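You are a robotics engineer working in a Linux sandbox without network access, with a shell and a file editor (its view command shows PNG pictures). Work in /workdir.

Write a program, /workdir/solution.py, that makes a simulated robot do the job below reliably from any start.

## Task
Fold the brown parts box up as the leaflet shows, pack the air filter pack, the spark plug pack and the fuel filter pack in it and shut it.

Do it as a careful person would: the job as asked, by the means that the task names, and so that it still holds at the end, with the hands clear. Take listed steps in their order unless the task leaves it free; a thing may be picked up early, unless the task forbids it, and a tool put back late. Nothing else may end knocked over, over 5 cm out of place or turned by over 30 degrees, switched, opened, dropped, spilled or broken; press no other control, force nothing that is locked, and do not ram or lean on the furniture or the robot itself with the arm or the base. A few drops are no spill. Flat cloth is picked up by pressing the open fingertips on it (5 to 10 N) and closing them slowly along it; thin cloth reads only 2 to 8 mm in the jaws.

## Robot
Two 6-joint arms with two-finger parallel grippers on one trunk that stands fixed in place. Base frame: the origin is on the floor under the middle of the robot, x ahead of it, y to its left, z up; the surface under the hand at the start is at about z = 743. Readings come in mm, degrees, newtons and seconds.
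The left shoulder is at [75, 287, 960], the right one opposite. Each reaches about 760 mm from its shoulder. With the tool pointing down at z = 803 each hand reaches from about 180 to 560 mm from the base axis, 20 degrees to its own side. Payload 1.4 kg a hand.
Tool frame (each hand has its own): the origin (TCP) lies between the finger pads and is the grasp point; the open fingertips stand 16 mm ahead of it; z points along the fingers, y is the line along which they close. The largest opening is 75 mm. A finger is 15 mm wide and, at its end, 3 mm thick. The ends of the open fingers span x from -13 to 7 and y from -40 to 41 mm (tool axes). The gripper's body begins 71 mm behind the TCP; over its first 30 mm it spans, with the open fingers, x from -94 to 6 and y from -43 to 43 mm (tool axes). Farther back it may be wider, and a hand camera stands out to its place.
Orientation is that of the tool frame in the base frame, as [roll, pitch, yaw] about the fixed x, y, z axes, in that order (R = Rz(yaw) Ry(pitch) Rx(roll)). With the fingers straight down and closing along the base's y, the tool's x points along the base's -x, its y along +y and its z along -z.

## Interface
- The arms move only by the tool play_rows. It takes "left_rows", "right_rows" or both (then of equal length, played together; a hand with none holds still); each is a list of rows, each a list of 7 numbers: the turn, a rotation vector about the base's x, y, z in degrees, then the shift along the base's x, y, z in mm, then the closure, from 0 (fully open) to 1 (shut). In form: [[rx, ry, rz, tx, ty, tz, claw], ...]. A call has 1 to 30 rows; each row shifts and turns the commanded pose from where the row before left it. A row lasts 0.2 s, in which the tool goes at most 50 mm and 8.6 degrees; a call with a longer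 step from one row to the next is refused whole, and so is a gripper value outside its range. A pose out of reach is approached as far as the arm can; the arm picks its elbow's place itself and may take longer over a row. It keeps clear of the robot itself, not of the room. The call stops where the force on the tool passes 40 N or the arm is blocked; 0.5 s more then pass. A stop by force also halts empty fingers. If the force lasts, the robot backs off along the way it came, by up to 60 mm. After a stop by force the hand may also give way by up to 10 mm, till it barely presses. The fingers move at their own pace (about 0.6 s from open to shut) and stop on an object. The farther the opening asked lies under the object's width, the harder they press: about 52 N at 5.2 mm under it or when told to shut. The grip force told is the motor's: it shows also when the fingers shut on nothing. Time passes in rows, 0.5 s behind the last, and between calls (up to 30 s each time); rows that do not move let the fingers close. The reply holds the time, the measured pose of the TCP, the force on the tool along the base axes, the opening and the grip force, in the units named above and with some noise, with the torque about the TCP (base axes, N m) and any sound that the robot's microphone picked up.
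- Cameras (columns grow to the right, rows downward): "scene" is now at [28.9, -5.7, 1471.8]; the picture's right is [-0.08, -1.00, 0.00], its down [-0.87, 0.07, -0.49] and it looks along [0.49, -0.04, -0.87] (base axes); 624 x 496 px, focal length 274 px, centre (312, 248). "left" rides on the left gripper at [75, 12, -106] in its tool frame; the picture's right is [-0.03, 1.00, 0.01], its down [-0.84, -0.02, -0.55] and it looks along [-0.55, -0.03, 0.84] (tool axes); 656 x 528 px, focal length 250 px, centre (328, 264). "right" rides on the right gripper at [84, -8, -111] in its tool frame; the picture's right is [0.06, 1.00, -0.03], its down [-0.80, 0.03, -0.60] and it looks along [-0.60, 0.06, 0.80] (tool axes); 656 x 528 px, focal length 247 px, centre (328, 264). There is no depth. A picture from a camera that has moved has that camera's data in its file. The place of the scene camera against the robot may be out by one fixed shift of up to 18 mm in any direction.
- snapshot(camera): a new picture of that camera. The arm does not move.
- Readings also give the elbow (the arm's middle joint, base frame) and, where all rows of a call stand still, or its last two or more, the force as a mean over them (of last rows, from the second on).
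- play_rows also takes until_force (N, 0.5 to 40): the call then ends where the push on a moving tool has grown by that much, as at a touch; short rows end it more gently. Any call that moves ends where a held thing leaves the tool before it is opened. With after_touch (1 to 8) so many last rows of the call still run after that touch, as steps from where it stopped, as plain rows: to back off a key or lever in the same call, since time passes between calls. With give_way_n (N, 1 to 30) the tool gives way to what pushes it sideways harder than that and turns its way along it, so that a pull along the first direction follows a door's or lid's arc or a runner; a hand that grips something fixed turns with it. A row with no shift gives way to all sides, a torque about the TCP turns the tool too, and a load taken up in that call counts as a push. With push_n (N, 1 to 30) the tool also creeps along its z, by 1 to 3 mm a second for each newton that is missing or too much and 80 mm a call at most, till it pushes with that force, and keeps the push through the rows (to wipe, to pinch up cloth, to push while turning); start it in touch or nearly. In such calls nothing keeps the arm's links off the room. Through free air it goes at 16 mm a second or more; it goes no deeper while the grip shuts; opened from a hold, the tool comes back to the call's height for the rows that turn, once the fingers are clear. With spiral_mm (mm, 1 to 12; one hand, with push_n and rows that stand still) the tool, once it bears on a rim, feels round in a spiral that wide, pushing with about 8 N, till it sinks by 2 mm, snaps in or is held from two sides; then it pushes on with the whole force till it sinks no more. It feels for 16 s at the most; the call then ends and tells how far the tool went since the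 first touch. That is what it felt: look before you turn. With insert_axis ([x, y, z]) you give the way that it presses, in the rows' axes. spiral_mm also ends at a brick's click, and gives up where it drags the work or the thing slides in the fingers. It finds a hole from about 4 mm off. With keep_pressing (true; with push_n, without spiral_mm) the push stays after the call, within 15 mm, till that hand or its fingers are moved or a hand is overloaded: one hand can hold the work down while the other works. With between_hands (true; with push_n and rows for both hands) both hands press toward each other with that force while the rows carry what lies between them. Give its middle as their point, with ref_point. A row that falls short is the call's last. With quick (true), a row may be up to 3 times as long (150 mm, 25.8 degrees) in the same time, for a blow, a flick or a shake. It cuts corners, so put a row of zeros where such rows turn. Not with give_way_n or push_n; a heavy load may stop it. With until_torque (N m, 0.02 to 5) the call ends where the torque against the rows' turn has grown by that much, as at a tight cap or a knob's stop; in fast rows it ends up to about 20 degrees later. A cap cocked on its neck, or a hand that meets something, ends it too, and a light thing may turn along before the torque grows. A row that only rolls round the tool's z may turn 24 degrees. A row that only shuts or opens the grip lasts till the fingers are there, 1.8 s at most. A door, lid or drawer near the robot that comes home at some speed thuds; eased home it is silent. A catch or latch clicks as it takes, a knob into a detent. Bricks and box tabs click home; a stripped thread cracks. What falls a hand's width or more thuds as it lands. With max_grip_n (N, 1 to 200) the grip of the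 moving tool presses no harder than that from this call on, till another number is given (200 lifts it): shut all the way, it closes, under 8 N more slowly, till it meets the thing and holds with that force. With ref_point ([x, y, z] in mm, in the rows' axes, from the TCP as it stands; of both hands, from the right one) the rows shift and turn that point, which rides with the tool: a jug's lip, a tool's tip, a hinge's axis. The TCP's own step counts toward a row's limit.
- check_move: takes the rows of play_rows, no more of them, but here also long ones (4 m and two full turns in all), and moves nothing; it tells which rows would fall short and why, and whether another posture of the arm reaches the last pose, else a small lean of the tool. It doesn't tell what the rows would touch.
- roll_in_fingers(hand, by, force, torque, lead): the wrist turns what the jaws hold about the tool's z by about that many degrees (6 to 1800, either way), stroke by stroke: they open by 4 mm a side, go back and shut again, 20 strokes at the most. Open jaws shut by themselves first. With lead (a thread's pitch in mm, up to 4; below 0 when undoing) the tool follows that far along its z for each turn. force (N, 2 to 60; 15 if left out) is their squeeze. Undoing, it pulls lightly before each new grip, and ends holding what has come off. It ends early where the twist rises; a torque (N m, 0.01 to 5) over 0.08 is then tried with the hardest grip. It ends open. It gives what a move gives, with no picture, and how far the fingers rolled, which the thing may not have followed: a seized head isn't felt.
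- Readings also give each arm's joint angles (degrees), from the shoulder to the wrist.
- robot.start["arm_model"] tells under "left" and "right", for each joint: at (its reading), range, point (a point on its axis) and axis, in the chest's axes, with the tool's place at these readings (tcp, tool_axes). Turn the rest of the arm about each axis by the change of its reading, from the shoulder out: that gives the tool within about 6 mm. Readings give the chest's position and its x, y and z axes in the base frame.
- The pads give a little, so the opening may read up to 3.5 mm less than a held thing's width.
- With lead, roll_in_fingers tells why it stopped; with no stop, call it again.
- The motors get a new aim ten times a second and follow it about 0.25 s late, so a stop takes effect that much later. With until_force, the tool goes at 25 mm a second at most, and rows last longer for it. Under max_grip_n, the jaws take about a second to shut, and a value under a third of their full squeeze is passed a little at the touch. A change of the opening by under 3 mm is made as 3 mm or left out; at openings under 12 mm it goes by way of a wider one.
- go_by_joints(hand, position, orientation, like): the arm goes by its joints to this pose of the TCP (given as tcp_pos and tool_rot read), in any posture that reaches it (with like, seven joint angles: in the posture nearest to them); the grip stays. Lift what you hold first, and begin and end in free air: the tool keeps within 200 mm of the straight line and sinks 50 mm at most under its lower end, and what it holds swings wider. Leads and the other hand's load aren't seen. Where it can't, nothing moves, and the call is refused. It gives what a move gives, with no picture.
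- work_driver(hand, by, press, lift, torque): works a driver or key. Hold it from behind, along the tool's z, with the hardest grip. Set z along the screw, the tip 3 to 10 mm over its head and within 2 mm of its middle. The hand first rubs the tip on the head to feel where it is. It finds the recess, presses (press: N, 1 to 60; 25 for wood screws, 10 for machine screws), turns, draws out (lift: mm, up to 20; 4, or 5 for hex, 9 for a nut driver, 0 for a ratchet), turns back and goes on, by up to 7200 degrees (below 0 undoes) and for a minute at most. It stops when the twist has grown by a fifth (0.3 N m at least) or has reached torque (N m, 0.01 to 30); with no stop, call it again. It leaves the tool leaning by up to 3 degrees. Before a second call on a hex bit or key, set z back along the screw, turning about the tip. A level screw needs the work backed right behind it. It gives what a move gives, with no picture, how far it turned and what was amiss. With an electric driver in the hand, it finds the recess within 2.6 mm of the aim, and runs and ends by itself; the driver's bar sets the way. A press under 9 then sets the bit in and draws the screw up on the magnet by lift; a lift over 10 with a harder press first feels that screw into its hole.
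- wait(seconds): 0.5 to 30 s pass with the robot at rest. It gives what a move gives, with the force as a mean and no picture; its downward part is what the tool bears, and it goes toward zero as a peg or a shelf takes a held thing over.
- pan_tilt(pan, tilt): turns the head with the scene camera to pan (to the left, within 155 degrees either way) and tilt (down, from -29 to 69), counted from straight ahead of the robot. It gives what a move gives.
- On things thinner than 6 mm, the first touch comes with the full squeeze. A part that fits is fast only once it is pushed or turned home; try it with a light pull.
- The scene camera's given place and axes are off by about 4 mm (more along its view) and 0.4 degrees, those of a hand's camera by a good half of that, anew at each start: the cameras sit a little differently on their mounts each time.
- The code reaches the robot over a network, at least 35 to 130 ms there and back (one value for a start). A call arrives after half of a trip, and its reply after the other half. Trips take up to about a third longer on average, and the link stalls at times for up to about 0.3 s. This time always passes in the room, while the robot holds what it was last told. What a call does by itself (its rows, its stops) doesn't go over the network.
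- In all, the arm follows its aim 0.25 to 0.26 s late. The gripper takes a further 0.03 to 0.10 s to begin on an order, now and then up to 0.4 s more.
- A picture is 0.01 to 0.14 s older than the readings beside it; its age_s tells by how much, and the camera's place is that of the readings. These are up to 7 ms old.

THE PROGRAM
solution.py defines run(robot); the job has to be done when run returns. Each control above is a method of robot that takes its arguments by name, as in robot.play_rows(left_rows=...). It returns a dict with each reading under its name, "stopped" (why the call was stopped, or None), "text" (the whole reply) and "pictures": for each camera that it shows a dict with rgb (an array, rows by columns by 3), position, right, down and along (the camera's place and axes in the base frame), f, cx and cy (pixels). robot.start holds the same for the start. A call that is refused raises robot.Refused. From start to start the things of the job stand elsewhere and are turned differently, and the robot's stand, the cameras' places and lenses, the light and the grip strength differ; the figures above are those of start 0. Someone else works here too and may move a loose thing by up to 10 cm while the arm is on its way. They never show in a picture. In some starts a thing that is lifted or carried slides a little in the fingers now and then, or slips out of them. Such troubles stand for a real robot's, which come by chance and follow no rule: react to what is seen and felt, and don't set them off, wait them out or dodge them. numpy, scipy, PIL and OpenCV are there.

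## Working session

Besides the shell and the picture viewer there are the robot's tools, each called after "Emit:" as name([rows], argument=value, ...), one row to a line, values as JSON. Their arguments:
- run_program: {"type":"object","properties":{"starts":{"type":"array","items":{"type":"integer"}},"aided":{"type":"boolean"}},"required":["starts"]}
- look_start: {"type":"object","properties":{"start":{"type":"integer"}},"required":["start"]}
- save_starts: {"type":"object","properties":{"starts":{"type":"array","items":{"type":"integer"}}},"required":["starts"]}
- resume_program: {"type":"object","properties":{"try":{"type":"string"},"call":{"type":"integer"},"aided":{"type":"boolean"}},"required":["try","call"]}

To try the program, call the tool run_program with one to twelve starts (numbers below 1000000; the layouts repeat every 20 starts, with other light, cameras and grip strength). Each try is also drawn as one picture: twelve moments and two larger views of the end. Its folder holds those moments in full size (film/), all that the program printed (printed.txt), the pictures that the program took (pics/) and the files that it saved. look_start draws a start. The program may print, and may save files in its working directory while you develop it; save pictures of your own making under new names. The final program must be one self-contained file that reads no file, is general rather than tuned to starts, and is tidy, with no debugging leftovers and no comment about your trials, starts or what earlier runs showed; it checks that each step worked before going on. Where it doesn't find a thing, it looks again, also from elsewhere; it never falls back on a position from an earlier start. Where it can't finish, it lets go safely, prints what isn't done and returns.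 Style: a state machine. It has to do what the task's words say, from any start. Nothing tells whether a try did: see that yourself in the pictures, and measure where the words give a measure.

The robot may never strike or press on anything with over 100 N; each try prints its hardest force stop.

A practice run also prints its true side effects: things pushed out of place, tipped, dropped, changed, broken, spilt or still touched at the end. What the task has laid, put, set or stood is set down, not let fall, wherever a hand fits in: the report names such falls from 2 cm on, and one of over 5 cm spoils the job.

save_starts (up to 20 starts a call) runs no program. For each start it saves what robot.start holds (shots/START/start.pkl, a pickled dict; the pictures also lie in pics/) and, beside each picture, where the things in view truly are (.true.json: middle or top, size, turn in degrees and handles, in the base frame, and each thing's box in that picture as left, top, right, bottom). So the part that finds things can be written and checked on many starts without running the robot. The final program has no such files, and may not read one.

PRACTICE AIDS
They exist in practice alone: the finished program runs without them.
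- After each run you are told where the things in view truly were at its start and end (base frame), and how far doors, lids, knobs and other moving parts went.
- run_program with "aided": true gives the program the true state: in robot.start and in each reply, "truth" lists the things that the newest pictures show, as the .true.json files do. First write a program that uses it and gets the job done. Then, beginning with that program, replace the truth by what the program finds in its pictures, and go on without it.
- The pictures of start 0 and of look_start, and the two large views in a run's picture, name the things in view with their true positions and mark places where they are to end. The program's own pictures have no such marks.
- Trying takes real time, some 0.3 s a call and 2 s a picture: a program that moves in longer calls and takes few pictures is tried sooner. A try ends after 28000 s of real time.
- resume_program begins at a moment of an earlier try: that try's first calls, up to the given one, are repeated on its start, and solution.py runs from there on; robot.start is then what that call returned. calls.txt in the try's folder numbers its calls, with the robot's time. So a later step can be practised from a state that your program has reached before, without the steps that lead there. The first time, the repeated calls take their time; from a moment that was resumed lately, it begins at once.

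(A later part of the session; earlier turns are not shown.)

```bash
cd /workdir && cat src/job.py
```

```text
# ---- The job ----

BENCH_Z = 742.0
UP = np.array([0.0, 0.0, 1.0])
SAFE = 120.0         # fingertip height over the card at which the hands travel


def hand_frame(yaw=0.0, lean=(0.0, 0.0)):
    """Tool orientation: turned by yaw about the vertical, then its fingers swung toward +x and +y by lean."""
    return rot([lean[1], -lean[0], 0]) @ rz(yaw) @ DOWN


def open_finger(R, toward, opening=OPENING):
    """Tip of the open finger that lies toward this direction."""
    return np.array([3.0, np.sign(R[:, 1] @ toward) * opening / 2, 16.0])


def set_of(angle):
    """The angle to which a crease springs back from a fold."""
    return max(0.0, 0.54 * (angle - 9))


def panel_length(name):
    """How far a panel reaches from its crease."""
    _, point, away, outline = PANELS[name]
    return float(((np.array(outline) - point) @ away).max())


class Crease:
    """Polar coordinates about a panel's crease, in the box frame."""

    def __init__(self, name, angles, along=0.0):
        parent, point, away, _ = PANELS[name]
        T = panel_poses(angles)[parent]
        self.origin = apply(T, [*(np.array(point) + along * np.abs(away[::-1])), 0])
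        self.out, self.up = T[:3, :3] @ [*away, 0], T[:3, 2]

    def radial(self, angle):
        return self.out * np.cos(np.radians(angle)) + self.up * np.sin(np.radians(angle))

    def tangent(self, angle):
        return self.radial(angle + 90)

    def point(self, angle, radius, off=THICK / 2):
        """A point on the panel's outer face."""
        return self.origin + radius * self.radial(angle) - off * self.tangent(angle)

    def polar(self, p, off=THICK / 2):
        a, b = (p - self.origin) @ self.out, (p - self.origin) @ self.up
        radius = np.hypot(a, b)
        return (np.degrees(np.arctan2(b, a) + off / radius) + 90) % 360 - 90, radius


class Stance:
    """How a hand stands to a panel that it pushes with the finger lying toward the given direction."""

    def __init__(self, R, toward, radius, width=OPENING, press=0.0):
        self.R, self.radius, self.width, self.press = R, radius, width, press
        self.finger = open_finger(R, toward, width)


class Workplace:
    """The two hands at the box. The box frame has x away from the robot and y toward the lid."""

    def __init__(self, robot):
        self.rig = Rig(robot)
        self.arm = self.rig.arm
        self.survey = None
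        self.box = None
        self.angles = dict.fromkeys(NAMES[1:], 0.0)
        self.flip = np.eye(3)            # mirrors the tool where the box frame is a mirrored one
        self.fore, self.aft = "right", "left"

    def set_box(self, place):
        mirrored = np.cos(np.radians(place[3])) < 0
        self.box = flat_pose(place) @ np.diag([-1.0 if mirrored else 1.0, 1, 1, 1])
        self.flip = np.diag([1.0, -1.0 if mirrored else 1.0, 1.0])
        self.fore, self.aft = ("left", "right") if mirrored else ("right", "left")

    def other(self, hand):
        return self.aft if hand == self.fore else self.fore

    def end(self, hand):
        """The way along the box's y that this hand's shoulder lies."""
        return -1 if hand == self.fore else 1

    def across(self, hand, lean_x=0.0, lean_in=0.0):
        """Orientation with the jaws across the box and the camera toward the hand's shoulder."""
        return hand_frame(-90 * self.end(hand), (lean_x, -lean_in * self.end(hand)))

    def way(self, p, R, local=TIP, push=None, claw=None, **more):
        """A way point given in the box frame."""
        A, local = self.box[:3, :3], self.flip @ local
        return Way(tool_at(apply(self.box, p), A @ R @ self.flip, local), claw, None if push is None else A @ push, local, **more)

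    def tip(self, hand, local=TIP):
        return apply(inv(self.box) @ self.arm[hand].true_pose(), self.flip @ local)

    def leaning(self, hand, T):
        """The pose, leaned toward the shoulder as far as it takes to reach it."""
        arm, tip = self.arm[hand], apply(T, TIP)
        axis = unit(np.cross(UP, arm.chain.point[0] - tip))
        for angle in range(0, 41, 5):
            if arm.solve_anew(turn_about(tip, axis, angle) @ T) is not None:
                return turn_about(tip, axis, angle + 3 * (angle > 0)) @ T
        return T

    def rise(self, hand, height=SAFE):
        T = self.arm[hand].goal()
        lack = self.box[2, 3] + height - apply(T, TIP)[2]
        if lack > 1:
            self.rig.move(hand, [Way(T), Way(self.leaning(hand, pose(UP * lack) @ T))])

    def fly(self, hand, T, claw=None):
        q = self.arm[hand].solve_anew(T)
        if q is None:
            raise Trouble(f"the {hand} hand cannot reach {np.round(T[:3, 3])}")
        self.rig.play({hand: self.rig.joint_track(hand, q, claw)})

    def hover(self, hand, p, R, local=TIP, claw=None, height=40.0, safe=SAFE):
        """Takes the hand up, over and down to stand above a point."""
        self.rise(hand, safe)
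        self.fly(hand, self.leaning(hand, self.way([p[0], p[1], max(safe, p[2] + height)], R, local).T), claw)
        self.rig.move(hand, [self.way(p + UP * height, R, local), Way(rows=1)])

    def park(self, *hands, claw=None):
        for hand in hands if self.box is not None else ():
            self.rise(hand)
        self.rig.play({h: self.rig.joint_track(h, self.arm[h].solve_anew(pose([270, 420 * self.arm[h].side, 960], DOWN)), claw)
                       for h in hands})

    def locate(self, hand, slid=3.0, loose=None):
        """Fits the box's place, this hand's errors and some fold angles to a new picture; gives the share that fits."""
        arm, view, loose = self.arm[hand], self.rig.look(hand), loose or {}
        if view is None:
            return 1.0

        def model(x):
            angles = {**self.angles, **{n: self.angles[n] + d for n, d in zip(loose, x[9:])}}
            return self.box @ pose([x[0], x[1], 0], rz(x[2])), arm.base_offset + x[3:9], angles

        def poses(x):
            box, offset, angles = model(x)
            return inv(view.camera(offset)) @ box @ stacked_poses(angles)

        sigma = np.r_[slid, slid, slid / 2.5, 2 * WANDER_SIGMA, list(loose.values())]
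        x = np.zeros(len(sigma))
        for reach in (24, 16, 10, 5, 3)[0 if slid > 6 else 2:]:
            matches, sought = match_edges(view, poses(x), reach)
            x, e = gauss_newton(lambda x: misses(view, poses(x), matches), x, 0, sigma, max(0.6, reach / 5))
        share = (np.abs(e) < 1.2).sum() / max(sought, 40)
        print("   locate", hand, round(share, 2), sought, x[:3], apply(view.arm.true_pose(view.state, model(x)[1]), TIP) - apply(view.arm.true_pose(view.state, arm.base_offset), TIP), x[9:])
        if share > 0.45:
            self.box, arm.offset, self.angles = model(x)
        return share

    def find(self):
        self.park(*HANDS, claw=0.0)
        self.rig.robot.pan_tilt(pan=0, tilt=62)
        view = self.rig.look("scene")
        b, share = find_blank(view, BENCH_Z)
        self.survey = Survey(self.arm, b, np.zeros(6))
        print("blank", b, share, self.survey.add(view))
        self.set_box(self.survey.place)

    def calibrate(self):
        for hand in (self.aft, self.fore):
            e = self.end(hand)
            for yaw, lean, p in ((-45, (15, 10), (0, 100 if e > 0 else 10, 150)), (-90, (0, 10), (100, 80 * e, 70)), (0, (10, 0), (-30, 140 if e > 0 else -110, 80)),
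                                 (-90, (0, 25), (-100, 30 * e, 60))):
                self.fly(hand, self.way(p, hand_frame(yaw * e, (lean[0], -lean[1] * e))).T, 0.0)
                self.rig.rest()
                view = self.rig.look(hand)
                if view is not None:
                    print(hand, round(self.survey.add(view), 2), end=" ")
                    self.set_box(self.survey.place)
            self.park(hand)
        print(*[np.r_[a.offset, a.mount].round(2) for a in self.arm.values()], self.survey.place, sep="\n")

    def hold(self, hand, xy, R, force=25.0, look=False):
        """Presses the shut fingers on a flat panel."""
        p = np.array([*xy, THICK / 2])
        self.hover(hand, p, R, claw=1.0, height=45.0)
        if look:
            self.locate(hand)
        self.rig.move(hand, [self.way(p + UP * 6, R), self.way(p - UP * 2, R, rows=2), self.way(p, R, push=-UP * force)])

    def let_go(self, hand):
        """Eases a press off and lifts the hand a little."""
        T = self.arm[hand].goal()
        self.rig.move(hand, [Way(T), Way(pose(UP * 30) @ T, step=6)])

    def slide(self, goal, grips, force=6.0):
        """Drags the card under pressing fingertips, given as hand: (point, orientation), to a new box pose."""
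        for hand, (xy, R) in grips.items():
            self.hold(hand, xy, R, force)
        start = self.box
        lag = {hand: np.zeros(3) for hand in grips}
        spots = {hand: self.tip(hand) * [1, 1, 0] + UP * THICK / 2 for hand in grips}
        count = int(max(np.linalg.norm(apply(goal, p) - apply(start, p)) for p in spots.values()) / 12) + 2
        for shares in (np.linspace(0, 1, count)[1:], (1, 1), (1, 1)):
            tracks = {}
            for hand, (_, R) in grips.items():
                ways = []
                for t in shares:
                    self.box = start @ between(np.eye(4), inv(start) @ goal, t)
                    ways.append(self.way(spots[hand] + lag[hand], R, push=-UP * force))
                tracks[hand] = self.rig.track(hand, ways)
            self.rig.play(tracks)
            for hand in grips:
                lag[hand] += (spots[hand] - self.tip(hand)) * [1, 1, 0]
        print("   slide lag", *lag.values(), *[spots[h] - self.tip(h) for h in grips])
        for hand, (_, R) in grips.items():
            p = self.tip(hand) * [1, 1, 0] + UP * THICK / 2
            self.rig.move(hand, [self.way(p, R, push=-UP * force, rows=2), self.way(p, R), self.way(p + UP * 50, R)])


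class Folder(Workplace):
    """The folding steps."""

    def pry(self, name, hand, along, tilts=(21, 33), press=24.0, squeeze=12.0):
        """Gives a flat panel its first set: one finger pins its parent while the other lifts its edge."""
        crease, arm = Crease(name, self.angles, along), self.arm[hand]
        length = panel_length(name)
        yaw = -90 * self.end(hand) if abs(crease.out[0]) > 0.5 else 0

        def R(a):
            return hand_frame(yaw, crease.out[:2] * a)

        def pin(a, width, down, lift, **more):
            finger = open_finger(R(0), -crease.out, width)
            way = self.way(spot, R(a), finger, -UP * down, **more)
            way.also = (self.flip @ open_finger(R(0), crease.out, width), self.box[:3, :3] @ crease.tangent(a) * lift)
            return way

        spot = crease.origin + crease.out * (length + 6 - OPENING) + UP * THICK / 2
        self.hover(hand, spot, R(-2.5), open_finger(R(0), -crease.out), claw=0.0)
        self.locate(hand)
        self.rig.move(hand, [self.way(spot + UP * 9, R(-2.5), open_finger(R(0), -crease.out)), pin(-2.5, OPENING, 0, 0, rows=3)])
        for tilt in tilts:
            self.rig.move(hand, [pin(-2.5, OPENING, press - 6, -10, rows=3)])
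            self.rig.move(hand, [pin(-2.5, OPENING - 8, press, -8, claw=1 - (OPENING - 20) / OPENING), pin(-2.5, OPENING - 8, press, -8, rows=6)], max_grip_n=squeeze)
            width = arm.width
            self.rig.move(hand, [pin(a, width - a ** 2 / 200, press, min(a, 5.0)) for a in np.arange(0, tilt + 1, 3.0)])
            print("   pry", width, arm.width, *np.round(crease.polar(self.tip(hand, open_finger(R(0), crease.out, arm.width)))), self.tip(hand, open_finger(R(0), -crease.out, arm.width)) - spot); truth(self, (hand,))
            reached = crease.polar(self.tip(hand, open_finger(R(0), crease.out, arm.width)))[0]
            self.rig.move(hand, [pin(a, width - a ** 2 / 200, press, 2.0) for a in np.arange(tilt - 6, 5, -6)] + [pin(5, OPENING, press, 0, claw=0.0), pin(5, OPENING, press, 0, rows=2)])
        self.rig.move(hand, [pin(5, OPENING, 0, 0)], max_grip_n=200)
        self.angles[name] = set_of(reached)
        self.rise(hand)

    def crank(self, hand, crease, stance, stop, force=1.5, most=16.0, stride=16.0):
        """Pushes a panel round its crease, with as much force as it asks for; gives the angle reached and the force."""
        angle = crease.polar(self.tip(hand, stance(0).finger))[0]
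        log = []
        for _ in range(36):
            aim = min(angle + stride, stop + 4)
            self.rig.move(hand, [self.on_arc(crease, stance, aim, force, rows=2)])
            angle, r = crease.polar(self.tip(hand, stance(aim).finger))
            log.append("%.0f/%.0f/%.1f" % (angle, r, force))
            if angle > stop - 2 or force >= most:
                break
            force = float(np.clip(force + np.clip(0.15 * (aim - angle - 3), -1.5, 2.0), 0.0, most))
        print("   crank", *log)
        return angle, force

    def on_arc(self, crease, stance, angle, force=0.0, **more):
        s = stance(angle)
        push = crease.tangent(angle - 5) * force - crease.radial(angle - 5) * s.press
        return self.way(crease.point(angle, s.radius), s.R, s.finger, push, 1 - s.width / OPENING, **more)

    def overfold(self, name, hand, along, stop=176.0, most=16.0):
        """Folds a pried panel over its parent and lets it spring back."""
        crease, length = Crease(name, self.angles, along), panel_length(name)
        s = np.sign(crease.out[0].round())

        def stance(a):
            radius, press = length - 11 * np.sin(np.radians(np.clip(a + 10, 0, 90))), np.interp(a, (25, 60), (3, 0))
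            if s == 0:
                return Stance(hand_frame(0, (0, -np.interp(a, (60, 150), (36, 20)))), -crease.out, radius, 0.0, press)
            return Stance(self.across(hand, -s * np.interp(a, (40, 100), (10, 7)), np.interp(a, (40, 120), (18, 28))), crease.out, radius, OPENING, press)

        first, edge = stance(0), crease.point(0, length * np.cos(np.radians(self.angles[name])))
        self.hover(hand, edge + crease.out * 14, first.R, first.finger, 1 - first.width / OPENING)
        self.locate(hand, loose={name: 8})
        self.rig.move(hand, [self.way(edge + crease.out * 14 + UP * 6, first.R, first.finger), self.way(edge + crease.out * 8, first.R, first.finger, rows=2),
                             self.way(edge, first.R, first.finger, -crease.out * 3, rows=3)])
        angle, force = self.crank(hand, crease, stance, stop, 2.0, most)
        truth(self, (hand,))
        self.rig.move(hand, [self.on_arc(crease, stance, a, min(force, 6) * max(0, a - 80) / 100) for a in np.arange(angle - 8, 60, -10)])
        self.angles[name] = set_of(angle)
        self.rise(hand)

    def fold_ear(self, name, hand, stop=154.0):
        """Leads an ear round by its lower edge, far enough that it stays square to its side, and stands that side up."""
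        s, e, side = (1 if name.endswith("+") else -1), self.end(hand), "side" + name[-1]
        crease = Crease(name, {side: 90}, s * (96.5 + 11))

        def stance(a):
            R = self.across(hand, -s * np.interp(a, (50, 120), (9, 0)), 26)
            return Stance(R, (s, 0, 0), np.interp(a, (20, 90, 160), (48, 35, 40)))

        first = stance(0)
        self.hover(hand, crease.point(-70, first.radius), first.R, first.finger, claw=0.0, height=65)
        self.locate(hand, loose={side: 8, name: 8})
        self.rig.move(hand, [self.on_arc(crease, stance, a, step=20) for a in (-70, -55, -40)])
        angle, _ = self.crank(hand, crease, stance, stop, 1.0, 6.0)
        truth(self, (hand,))
        self.angles[name] = set_of(angle)
        R = self.across(hand, 3 * s, 26)
        self.rig.move(hand, [self.on_arc(crease, stance, a) for a in (135, 115, 95, 70, 45, 15)]
                      + [self.way((s * x, e * y, z), R, first.finger, step=15) for x, y, z in ((122, 100, 25), (122, 62, 30), (95, 62, 30), (104, 62, 30), (106, 62, 70))])
        self.angles[side] = 90.0
        self.rise(hand)

    def fold_front(self):
        """Raises the front wall, rolls the inner wall over the ears and pinches it home."""
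        hand, holder = self.fore, self.aft
        wall = Crease("front", {})
        roll = Crease("rim", {"front": 90})
        roll.origin = roll.origin + (0, 3.5, 2.5)
        self.hold(holder, (0, 40), self.across(holder, 5, 32), 24.0)

        def lifting(a):
            return Stance(hand_frame(0, (0, np.interp(a, (30, 90), (36, 26)))), (0, 1, 0), np.interp(a, (5, 60), (104, 99)),
                          np.interp(a, (30, 70), (0, 54)), np.interp(a, (25, 50), (2.0, 0)))

        def rolling(a):
            lean = np.interp(a, (0, 80, 160), (26, 16, 0))
            width = min(54.0, (roll.point(a, 43)[1] + 83.5) / np.cos(np.radians(lean))) if a > 80 else 54.0
            return Stance(hand_frame(0, (0, lean)), (0, 1, 0), 43.0, width)

        first = lifting(0)
        self.hover(hand, wall.point(0, 125), first.R, first.finger, claw=1.0)
        self.locate(hand, loose={"inner": 8})
        self.rig.move(hand, [self.way(wall.point(0, 125) + UP * 3, first.R, first.finger), self.way(wall.point(0, 106) + UP * 1, first.R, first.finger, (0, 2, 0), rows=3)])
        _, force = self.crank(hand, wall, lifting, 88, 1.0, 8.0, 9.0)
        truth(self, (hand, "scene"))
        _, force = self.crank(hand, roll, rolling, 100, force, 10.0)
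        self.rig.move(hand, [self.way(roll.point(a, 43), rolling(a).R, rolling(a).finger, -UP * force, 1 - rolling(a).width / OPENING, rows=3)
                             for a in (115, 130, 145)], max_grip_n=25)
        R = hand_frame()
        self.rig.move(hand, [self.way((0, -70, 9), R, push=-UP * 3, rows=3)])
        for grip in (25, 35, 60):
            self.rig.move(hand, [self.way((0, -77, 10), R, claw=1.0, rows=2), Way(rows=5)], max_grip_n=grip)
            print("   pinch", self.arm[hand].width, self.tip(hand)); truth(self, (hand,))
            if self.arm[hand].width < 11:
                break
        self.rig.move(hand, [Way(claw=0.6, rows=3)], max_grip_n=200)
        self.park(hand)
        self.let_go(holder)
        self.angles.update(dict.fromkeys(("front", "rim", "inner", "fear+", "fear-", "side+", "side-"), 90.0))

    def press_rim(self):
        hand, R, p = self.fore, self.across(self.fore), np.array([0, -76.5, 55.0])
        self.hover(hand, p, R, claw=1.0)
        self.locate(hand)
        self.rig.move(hand, [self.way(p + UP * 8, R), self.way(p, R, rows=2)])
        for force in (5, 10, 18, 28):
            self.rig.move(hand, [self.way(p, R, push=-UP * force, rows=2)])
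            print("   press", force, self.tip(hand) - p); truth(self, (hand,))
        self.let_go(hand)

    def shut_lid(self):
        """Swings the back wall and the lid over, with a finger on the rim that holds the box and guides the flap in."""
        hand, guide = self.aft, self.fore
        back, lid = Crease("back", {}), Crease("lid", {"back": 90})
        slope, rim = hand_frame(0, (0, 37)), np.array([0, -72.0, 56.0])
        self.hover(guide, rim, slope, claw=1.0)
        self.locate(guide)
        self.rig.move(guide, [self.way(rim + UP * 8, slope), self.way(rim, slope, rows=2), self.way(rim, slope, push=(0, 2, -18))])
        print("   rim", self.tip(guide) - rim)
        grasp = Crease("flap", {}).point(self.angles["flap"], 24, 0)

        def carried(a, **more):
            T = panel_poses({"back": a})["back"]
            return self.way(apply(T, grasp), T[:3, :3] @ hand_frame(0, (0, -a / 3)), **more)

        self.hover(hand, grasp, hand_frame(), claw=0.5)
        self.rig.move(hand, [carried(0), carried(0, claw=1.0, rows=4), Way(rows=3)], max_grip_n=15)
        print("   flap", self.arm[hand].width)
        self.rig.move(hand, [carried(a) for a in (*range(4, 37, 4), 30, 24, 18)] + [carried(18, claw=0.6, rows=3)])
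        truth(self, (hand,))

        def lifting(a):
            return Stance(hand_frame(0, (0, -38)), (0, -1, 0), np.interp(a, (10, 50, 90), (200, 192, 175)), 0.0)

        def closing(a):
            return Stance(hand_frame(0, (0, -36)), (0, -1, 0), np.interp(a, (0, 30), (120, 105)), 0.0, -np.interp(a, (20, 40), (0, 1.0)))

        first = lifting(0)
        self.rig.move(hand, [self.way((0, 265, 140), hand_frame()), self.way((0, 330, 120), first.R, claw=1.0), self.way((0, 310, 12), first.R), self.on_arc(back, lifting, 4)], max_grip_n=200)
        self.crank(hand, back, lifting, 95, 0.5, 5.0, 6.0)
        truth(self, (guide, "scene"))
        for stop in (45, 65, 78):
            self.crank(hand, lid, closing, stop, 1.5, 8.0, 7.0)
            truth(self, (guide, "scene"))
        self.rig.move(guide, [self.way(rim, slope), self.way(rim - slope[:, 2] * 60, slope, step=8)])
        self.crank(hand, lid, closing, 90, 2.5, 12.0, 7.0)
        truth(self, (guide, "scene"))
        self.let_go(hand)
```

```bash
cd /workdir && cat src/kin.py src/model.py src/arm.py
```

```text
import re
import numpy as np
import cv2
from scipy.spatial.transform import Rotation as Rot

DOWN = np.diag([-1.0, 1.0, -1.0])
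JOINTS = [0, 1, 3, 4, 5, 6]


def rot(vec_deg):
    return cv2.Rodrigues(np.radians(np.asarray(vec_deg, float)))[0]


def rotvec(R):
    return Rot.from_matrix(R).as_rotvec(degrees=True)


def rx(a):
    return rot([a, 0, 0])


def ry(a):
    return rot([0, a, 0])


def rz(a):
    return rot([0, 0, a])


def pose(p=(0, 0, 0), R=None):
    T = np.eye(4)
    T[:3, 3] = p
    if R is not None:
        T[:3, :3] = R
    return T


def inv(T):
    return pose(-T[:3, :3].T @ T[:3, 3], T[:3, :3].T)


def apply(T, P):
    return np.asarray(P, float) @ T[:3, :3].T + T[:3, 3]


def unit(v):
    v = np.asarray(v, float)
    return v / np.linalg.norm(v)


def turn_about(point, axis, deg):
    R = rot(np.asarray(axis, float) * deg)
    return pose(point - R @ point, R)


class Chain:
    """Kinematics of one arm, in the base frame."""

    def __init__(self, model, chest):
        self.at = np.array(model["at"], float)[JOINTS]
        self.range = np.array(model["range"], float)[JOINTS]
        self.point = apply(chest, np.array(model["point"], float)[JOINTS])
        self.axis = np.array([unit(chest[:3, :3] @ np.array(model["axis"][j])) for j in JOINTS])
        u, _, vt = np.linalg.svd(np.array(model["tool_axes"], float).T)
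        self.home = chest @ pose(model["tcp"], u @ vt)

    def frames(self, q):
        """Tool pose, and each joint's point and axis."""
        T = np.eye(4)
        points, axes = np.zeros((6, 3)), np.zeros((6, 3))
        for j in range(6):
            points[j], axes[j] = apply(T, self.point[j]), T[:3, :3] @ self.axis[j]
            T = T @ turn_about(self.point[j], self.axis[j], q[j] - self.at[j])
        return T @ self.home, points, axes

    def fk(self, q):
        return self.frames(q)[0]

    def jacobian(self, q):
        T, points, axes = self.frames(q)
        return T, np.vstack([np.cross(axes, T[:3, 3] - points).T * np.pi / 180, axes.T])

    def ik(self, goal, q, rounds=40):
        """Joint angles nearest to q for the goal, and what is missed (mm)."""
        q = np.array(q, float)
        weight = np.array([1, 1, 1, 3, 3, 3.0])
        for _ in range(rounds):
            T, J = self.jacobian(q)
            e = np.r_[goal[:3, 3] - T[:3, 3], rotvec(goal[:3, :3] @ T[:3, :3].T)] * weight
            if np.linalg.norm(e) < 0.03:
                break
            J = J * weight[:, None]
            dq = np.linalg.solve(J.T @ J + 0.02 * np.eye(6), J.T @ e)
            q = q + dq * min(1.0, 25.0 / max(np.abs(dq).max(), 1e-9))
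        return q, float(np.linalg.norm(e))

    def margin(self, q):
        return float(np.minimum(q - self.range[:, 0], self.range[:, 1] - q).min())


# ---- The box as a chain of flat panels (mm; x across, y toward the lid, z up, origin mid-floor) ----

THICK = 2.8


def _mirror(points, sx, sy):
    return [(x * sx, y * sy) for x, y in points]


def _both_sides(half):
    return half + _mirror(half, -1, 1)[::-1]


def _panels():
    """name: (parent, point on the crease, outward direction, outline in the flat blank)."""
    table = {"floor": (None, (0, 0), (0, 0), _both_sides([(96.5, -81.5), (96.5, 81.5)]))}
    table["front"] = ("floor", (0, -81.5), (0, -1), _both_sides([(97.8, -81.5), (97.8, -134.5)]))
    table["rim"] = ("front", (0, -134.5), (0, -1), _both_sides([(93, -134.5), (93, -141.5)]))
    table["inner"] = ("rim", (0, -141.5), (0, -1), _both_sides([(93, -141.5), (91, -193.5)]))
    table["back"] = ("floor", (0, 81.5), (0, 1), _both_sides([(97.8, 81.5), (97.8, 135)]))
    table["lid"] = ("back", (0, 135), (0, 1), _both_sides([(92, 135), (92, 288.5)]))
    table["flap"] = ("lid", (0, 288.5), (0, 1), _both_sides([(88, 288.5), (77, 333.5)]))
    ear = [(99.5, 78.5), (99.5, 138), (137, 138), (147.5, 119), (147.5, 78.5)]
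    wing = [(91.5, 282), (137.5, 264), (137.5, 190), (128, 170), (115, 152), (105, 143), (91.5, 139)]
    for s, tag in ((1, "+"), (-1, "-")):
        side = [(96.5, -78.5), (149.5, -78.5), (149.5, 78.5), (96.5, 78.5)]
        table["side" + tag] = ("floor", (96.5 * s, 0), (s, 0), _mirror(side, s, 1))
        table["fear" + tag] = ("side" + tag, (0, -78.5), (0, -1), _mirror(ear, s, -1))
        table["bear" + tag] = ("side" + tag, (0, 78.5), (0, 1), _mirror(ear, s, 1))
        table["wing" + tag] = ("lid", (91.5 * s, 0), (s, 0), _mirror(wing, s, 1))
    return table


PANELS = _panels()
NAMES = list(PANELS)


def panel_poses(angles):
    """Each panel's map from flat-blank to box coordinates, for these fold angles."""
    out = {}
    for name, (parent, point, away, _) in PANELS.items():
        if parent is None:
            out[name] = np.eye(4)
        else:
            axis = np.array([away[1], -away[0], 0.0])
            out[name] = out[parent] @ turn_about(np.array([*point, 0.0]), axis, angles.get(name, 0.0))
    return out


def stacked_poses(angles):
    return np.array(list(panel_poses(angles).values()))


# ---- Arms ----

HANDS = ("left", "right")
TIP = np.array([4.0, 0.0, 16.0])     # end of the shut fingers, tool frame
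OPENING = 75.0


class Trouble(Exception):
    """A step cannot be carried out."""


def between(A, B, t):
    return pose(A[:3, 3] + (B[:3, 3] - A[:3, 3]) * t, rot(rotvec(B[:3, :3] @ A[:3, :3].T) * t) @ A[:3, :3])


def gap(A, B):
    return np.linalg.norm(B[:3, 3] - A[:3, 3]), np.linalg.norm(rotvec(B[:3, :3] @ A[:3, :3].T))


def tool_at(point, R, local=TIP):
    """Tool pose with orientation R that puts a point of the tool at the given place."""
    return pose(np.asarray(point, float) - R @ local, R)


class Way:
    """A way point: true tool pose, closure, and the force that the fingertips are to exert there."""

    def __init__(self, T=None, claw=None, push=None, at=TIP, step=None, rows=1):
        self.T, self.claw, self.push, self.at, self.step, self.rows = T, claw, push, at, step, rows
        self.also = None                 # a second point and its force


class Arm:
    """One arm: its readings, its commanded pose and the calibration that links them to the truth."""

    def __init__(self, name, start):
        self.name = name
        self.side = 1 if name == "left" else -1
        chest = pose(start["chest position"], np.array(start["chest axes"]).T)
        self.chain = Chain(start["arm_model"][name], chest)
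        self.base_offset = np.zeros(6)   # true joint angles less their readings, over all postures
        self.offset = np.zeros(6)        # and in the present one
        self.mount = np.zeros(6)         # the camera's shift and turn on its bracket
        self.claw = 0.0
        self.swing = 0.0                 # way the first joint last turned, for its play
        self.q_read = None
        self.read(start)
        self.sync()

    def read(self, reply):
        n = self.name
        q = np.array(reply[n + "_joint angles"], float)[JOINTS]
        if self.q_read is not None:
            self.swing = float(np.clip(self.swing + (q[0] - self.q_read[0]) / PLAY, -1, 1))
        self.q_read = q
        R = Rot.from_euler("xyz", reply[n + "_tool_rot"], degrees=True).as_matrix()
        self.as_read = pose(reply[n + "_tcp_pos"], R)
        self.force = np.array(reply.get(n + "_mean force", reply[n + "_contact_force"]), float)
        self.width = float(reply[n + "_grip_width"])

    def sync(self):
        self.aim, self.q, self.push = self.as_read.copy(), self.q_read.copy(), np.zeros(6)

    def wind_up(self, q, push):
        """How far to command the soft joints past q so that the fingertips push with this force."""
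        if not np.any(push):
            return np.zeros(6)
        T, points, axes = self.chain.frames(q)
        torque = (np.cross(axes, T[:3, 3] - points) @ push[:3] + axes @ push[3:]) / 1000
        return np.degrees(torque / STIFFNESS)

    def state(self):
        _, points, axes = self.chain.frames(self.q_read)
        return points, axes, self.as_read.copy(), self.swing

    def true_pose(self, state=None, offset=None):
        points, axes, T, swing = state or self.state()
        dq = (self.offset if offset is None else offset) - np.array([PLAY * swing, 0, 0, 0, 0, 0])
        for j in range(5, -1, -1):
            T = turn_about(points[j], axes[j], dq[j]) @ T
        return T

    def goal(self):
        """Where the tool truly is if it has reached its command."""
        return self.chain.fk(self.q + self.offset)

    def solve(self, T, q=None):
        """Commanded joint angles for a true pose, or None if out of reach."""
        q, miss = self.chain.ik(T, (self.q if q is None else q) + self.offset)
        q = q - self.offset
        corners = apply(T, HAND_CORNERS)
        if ((corners[:, 0] < TRUNK[0]) & (corners[:, 2] < TRUNK[1])).any():
            return None
        return q if miss < 0.5 and self.chain.margin(q) > 0.5 and q[2] > 8 else None

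    def solve_anew(self, T):
        """The same, from the usual elbow-up posture."""
        shoulder = self.chain.point[0]
        wrist = apply(T, [-44, 0, -190]) - shoulder
        heading = np.degrees(np.arctan2(wrist[1], wrist[0]))
        turn = heading * np.sign(self.chain.axis[0][2])
        for roll in (0, 80, -80):
            q = self.solve(T, np.array([turn, 45, 85, 50, 90, roll], float))
            if q is not None:
                return q
        return None


HAND_CORNERS = np.array([[0, 86, -80], [0, -86, -80], [110, 0, -106], [-110, 0, -80]], float)
TRUNK = (152.0, 905.0)               # the robot's body reaches this far ahead, up to this height
PLAY = 0.14
STIFFNESS = np.array([80.0, 75.0, 80.0, 13.0, 10.0, 10.0])


class Rig:
    """The robot, moved in calibrated coordinates."""

    def __init__(self, robot):
        self.robot = robot
        self.arm = {h: Arm(h, robot.start) for h in HANDS}
        self.sounds = []
        self.stopped = None
        self.carrying = False            # a card that gives way between the jaws is not a lost load

    def take(self, reply):
        for arm in self.arm.values():
            arm.read(reply)
        self.stopped = reply["stopped"]
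        self.sounds += [line for line in reply["text"].splitlines() if line.startswith(("sound", "heard"))]
        return reply

    def play(self, tracks, **options):
        """Plays lists of (joint angles, closure, push), one entry a row. False if the robot stopped short."""
        done, count = 0, max(map(len, tracks.values()))
        while done < count:
            rows, entry = {h: [] for h in tracks}, []
            while done < count:
                states = {h: track[min(done, len(track) - 1)] for h, track in tracks.items()}
                ends = {h: self.arm[h].chain.fk(q + self.arm[h].wind_up(q, push)) for h, (q, _, push) in states.items()}
                shift, turn = np.max([gap(self.arm[h].aim, T) for h, T in ends.items()], 0)
                pieces = int(max(shift / 48, turn / 8.3)) + 1
                if len(entry) + pieces > 30:
                    break
                for h, T in ends.items():
                    arm = self.arm[h]
                    arm.q, arm.claw, arm.push = states[h]
                    step = np.r_[rotvec(T[:3, :3] @ arm.aim[:3, :3].T), T[:3, 3] - arm.aim[:3, 3]] / pieces
                    rows[h] += [[*step.tolist(), float(np.clip(arm.claw, 0, 1))]] * pieces
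                    arm.aim = T
                done += 1
                entry += [done] * pieces
            reply = self.take(self.robot.play_rows(**{h + "_rows": r for h, r in rows.items()}, **options))
            if self.stopped or "out of reach" in reply["text"]:
                for h in tracks:
                    self.arm[h].sync()
                slipped = re.search(r"row (\d+).*held thing left", reply["text"])
                if self.carrying or not slipped:
                    return False
                done = entry[min(int(slipped.group(1)), len(entry)) - 1]
                done -= done == count and len(entry) > 1
        return True

    def track(self, hand, points, step=30.0, turn=6.0):
        """Rows through way points, in straight pieces."""
        arm = self.arm[hand]
        T, q, c, F = arm.goal(), arm.q, arm.claw, arm.push
        out = []
        for w in points:
            goal = T if w.T is None else w.T
            c1 = c if w.claw is None else w.claw
            F1 = np.zeros(6) if w.push is None else np.r_[w.push, np.cross(goal[:3, :3] @ w.at, w.push)]
            if w.also:
                F1 = F1 + np.r_[w.also[1], np.cross(goal[:3, :3] @ w.also[0], w.also[1])]
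            shift, angle = gap(T, goal)
            n = max(int(max(shift / (w.step or step), angle / turn, np.linalg.norm((F1 - F)[:3]) / 5) - 1e-6) + 1, w.rows)
            for k in range(1, n + 1):
                q = arm.solve(between(T, goal, k / n), q)
                if q is None:
                    raise Trouble(f"the {hand} hand cannot reach {np.round(goal[:3, 3])}")
                out.append((q, c + (c1 - c) * k / n, F + (F1 - F) * k / n))
            T, c, F = goal, c1, F1
        return out

    def move(self, hand, points, step=30.0, turn=6.0, **options):
        return self.play({hand: self.track(hand, points, step, turn)}, **options)

    def joint_track(self, hand, q_goal, claw=None, q_from=None):
        arm = self.arm[hand]
        q0 = arm.q if q_from is None else q_from
        n = 1
        while True:
            qs = [q0 + (q_goal - q0) * k / n for k in range(n + 1)]
            Ts = [arm.chain.fk(q) for q in qs]
            worst = max(max(d / 40, a / 7.5) for d, a in map(gap, Ts, Ts[1:]))
            if worst <= 1:
                return [(q, arm.claw if claw is None else claw, np.zeros(6)) for q in qs[1:]]
            n = max(n + 1, int(n * worst))

    def grip(self, hand, claw, **options):
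        return self.play({hand: [(self.arm[hand].q, claw, self.arm[hand].push)] * 2}, **options)

    def rest(self, seconds=0.5):
        self.take(self.robot.wait(seconds=seconds))

    def look(self, camera):
        picture = self.robot.snapshot(camera=camera)["pictures"][camera]
        return View(picture, self.arm.get(camera))
```

```bash
cd /workdir && cat src/dev.py src/exp.py src/exp2.py build.py p.sh; cat tmp/mos.py; ls runs/033_start1 runs/033_start1/pics runs/031_start1/pics | head -80
```

```text
import pickle, base64, zlib, io, traceback
np.set_printoptions(suppress=True, linewidth=200, precision=1)
CHECK = False
class Proxy:
    def __init__(s, robot, n=0):
        s._r = robot; s.n = n; s.start = robot.start; s.Refused = robot.Refused; s.truth = {}; s.t = 0
        s._note(robot.start)
    def _note(s, r):
        for t in r.get('truth', []) or []:
            s.truth[t['name'].replace('brown parts box ', '')] = t
        s.t = r.get('t', s.t)
        known = ('t:', 'chest', 'head', 'taken') + tuple(h + k for h in ('left_', 'right_') for k in ('tcp_pos', 'tool_rot', 'contact_force', 'wrist_torque', 'grip_', 'joint a', 'elbow', 'mean force')) + ('left joints allow', 'right joints allow')
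        for line in r.get('text', '').splitlines():
            if not line.startswith(known): print('   #', s.n, line[:200])
    def __getattr__(s, k):
        f = getattr(s._r, k)
        def g(**kw):
            if k == 'play_rows' and CHECK:
                t = s._r.check_move(**{a: b for a, b in kw.items() if a.endswith('rows')})['text']; s.n += 1
                if t not in s.__dict__.setdefault('seen', set()): print('   ?', s.n, t[:420].replace(chr(10), '|')); s.seen.add(t)
            r = f(**kw); s.n += 1; s._note(r); return r
        return g
class _P(pickle.Pickler):
    def persistent_id(s, o):
        if isinstance(o, Proxy): return 'robot'
        if isinstance(o, type) and o.__name__ in globals() and globals()[o.__name__] is o and o.__module__ == Proxy.__module__: return 'c:' + o.__name__
class _U(pickle.Unpickler):
    def persistent_load(s, i): return s.robot if i == 'robot' else globals()[i[2:]]
def save_state(job, tag):
    f = io.BytesIO(); keep = job.survey.shots; job.survey.shots = []
    _P(f).dump(job.__dict__); job.survey.shots = keep
    open('state_%s_%d.pkl' % (tag, job.rig.robot.n), 'wb').write(f.getvalue())
    print('== saved', tag, 'call', job.rig.robot.n, 't', job.rig.robot.t)
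def load_state(cls, robot):
    u = _U(io.BytesIO(zlib.decompress(base64.b64decode(RESUME[1])))); u.robot = Proxy(robot, RESUME[0])
    job = cls(u.robot) if 'arm_model' in robot.start else cls.__new__(cls); job.__dict__.update(u.load())
    return job
SHORT = {'left side': 'side-', 'right side': 'side+', 'left front ear': 'fear-', 'right front ear': 'fear+', 'left back ear': 'bear-', 'right back ear': 'bear+', 'front wall': 'front', 'wall top': 'rim', 'inner wall': 'inner', 'back wall': 'back', 'lid': 'lid', 'lid flap': 'flap', 'left lid wing': 'wing-', 'right lid wing': 'wing+'}
LAST = {}
def truth(job, cams=('scene',), tag=''):
    r = job.rig.robot; r.truth.clear()
    for c in cams: job.rig.look(c)
    b = r.truth.get('brown parts box', {})
    print('T' + tag, 'n%d' % r.n, *['%.0f' % v for v in (*b['centre'], b['yaw'], b['tilt'])] if b else '', ' '.join('%s=%.0f' % (SHORT[k], t['now']) for k, t in r.truth.items() if k in SHORT and abs(t['now'] - LAST.get(k, 0)) > 1.9 and LAST.update({k: t['now']}) is None))
def quiet(f):
    def g(robot):
        try: f(robot)
        except Exception: traceback.print_exc(file=__import__('sys').stdout)
        print(' ' * 3000)
    return g
def run(robot):
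    if RESUME: job=load_state(Folder,robot)
    else:
        job=Folder(Proxy(robot))
        if 'DRY' in globals(): job.park(*HANDS); job.set_box([324,-103,735,2]); job.survey=Survey(job.arm,[324,-103,735,2],0)
        else: job.find()
        job.slide(flat_pose([385 if "DRY" in globals() else 400,-85,job.box[2,3],0]),{'right':((0,-50),job.across('right',5,15)),'left':((0,220),job.across('left',5,15))})
        job.park(*HANDS,claw=0)
        if 'DRY' not in globals(): job.find()
        job.calibrate(); truth(job); save_state(job,'cal')
    job.pry('side+',job.fore,-30); truth(job); save_state(job,'c1')
    job.pry('side-',job.fore,-20); truth(job); save_state(job,'c2')
    job.park(job.fore)
    job.overfold('side+',job.fore,-55,40); truth(job,('right',)); save_state(job,'o1')
    job.park(job.fore,job.aft)
    job.overfold('side-',job.aft,55,-40); truth(job,('left',)); save_state(job,'o2')

def run(robot):
    if RESUME: job=load_state(Folder,robot)
    else:
        job=Folder(Proxy(robot)); job.park(*HANDS); job.set_box([381,-80,735,1])
    job.press_rim(); job.park(job.fore); truth(job); save_state(job,'click')
    for n,al in (('wing+',235),('wing-',235),('flap',0)):
        job.pry(n,job.aft,al)
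    job.park(job.aft); save_state(job,'wp')
    for n,s in (('wing+',1),('wing-',-1),('flap',0)):
        job.hold(job.fore,(-s*40,160 if s else 170),job.across(job.fore,5+8*s,32),25)
        job.overfold(n,job.aft,255*abs(s),176 if s else 155,9); truth(job,(job.aft,)); job.park(job.aft); job.let_go(job.fore)
    job.park(*HANDS); truth(job); save_state(job,'wings')
    job.shut_lid(); job.park(job.fore); job.park(job.aft); truth(job); save_state(job,'shut')
import sys,glob,base64,zlib,os
# usage: build.py mod1,mod2,.. [run tag]   (dev build, optional resume state)
mods=['kin','model','arm','view']+sys.argv[1].split(',')
src=''.join(open(f'/workdir/src/{m}.py').read() for m in mods)
res='None'
if len(sys.argv)>2:
    f=glob.glob(f'/workdir/runs/{sys.argv[2]}*/state_{sys.argv[3]}_*.pkl')[0]; n=int(f[:-4].split('_')[-1])
    res=repr((n,base64.b64encode(zlib.compress(open(f,'rb').read())).decode())); print('resume',os.path.basename(os.path.dirname(f)),n)
open('/workdir/solution.py','w').write(src+'\nRESUME='+res+'\nrun=quiet(run)\n')
#!/bin/bash
# p.sh [run prefix]: printed.txt of the last (or given) run
d=$(ls -d runs/${1}* | tail -1); echo $d; sed 's/ *$//' $d/printed.txt | cut -c1-${W:-220}
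import sys,glob,cv2,numpy as np
# mos.py run cols scale sel...   sel: index into sorted pics (python slice or int); hand pics are turned upright
fs=sorted(glob.glob(glob.glob(f'/workdir/runs/{sys.argv[1]}*')[0]+'/pics/*.png'))
cols=int(sys.argv[2]); sc=float(sys.argv[3]); sel=[]
for a in sys.argv[4:]:
    if a in('left','right','scene'): fs=[f for f in fs if a in f]; continue
    sel+= fs[slice(*[int(x) if x else None for x in a.split(':')])] if ':' in a else [fs[int(a)]]
ims=[]
for f in sel:
    m=cv2.imread(f)
    if 'scene' in f: m=cv2.resize(m[130:380,157:467],(656,528),interpolation=cv2.INTER_CUBIC)
    else: m=m[::-1,::-1].copy()
    m=cv2.convertScaleAbs(m,alpha=min(2,235/np.percentile(m,97)))
    m=cv2.resize(m,None,fx=sc,fy=sc,interpolation=cv2.INTER_AREA); cv2.putText(m,f.split('/')[-1][:-4],(3,14),0,.5,(0,255,255),1); ims.append(m)
while len(ims)%cols: ims.append(ims[0]*0)
cv2.imwrite('/workdir/tmp/a.png',np.vstack([np.hstack(ims[i:i+cols]) for i in range(0,len(ims),cols)]))
runs/031_start1/pics:
317_scene.json
317_scene.png
323_right.json
323_right.png
340_right.json
340_right.png
341_scene.json
341_scene.png
357_right.json
357_right.png
359_right.json
359_right.png
367_scene.json
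367_scene.png

runs/033_start1:
calls.txt
film
film.png
pics
printed.txt
solution.py
state_click_337.pkl
state_shut_534.pkl
state_wings_471.pkl
state_wp_386.pkl

runs/033_start1/pics:
370_scene.json
370_scene.png
373_right.json
373_right.png
376_right.json
376_right.png
378_right.json
378_right.png
380_right.json
380_right.png
382_right.json
382_right.png
386_scene.json
386_scene.png
389_left.json
389_left.png
394_left.json
394_left.png
399_left.json
399_left.png
406_left.json
406_left.png
411_left.json
411_left.png
416_left.json
416_left.png
423_left.json
423_left.png
428_left.json
428_left.png
433_left.json
433_left.png
444_left.json
444_left.png
461_left.json
461_left.png
465_left.json
465_left.png
474_left.json
474_left.png
492_left.json
492_left.png
495_left.json
495_left.png
504_left.json
504_left.png
518_left.json
518_left.png
521_left.json
521_left.png
526_scene.json
```

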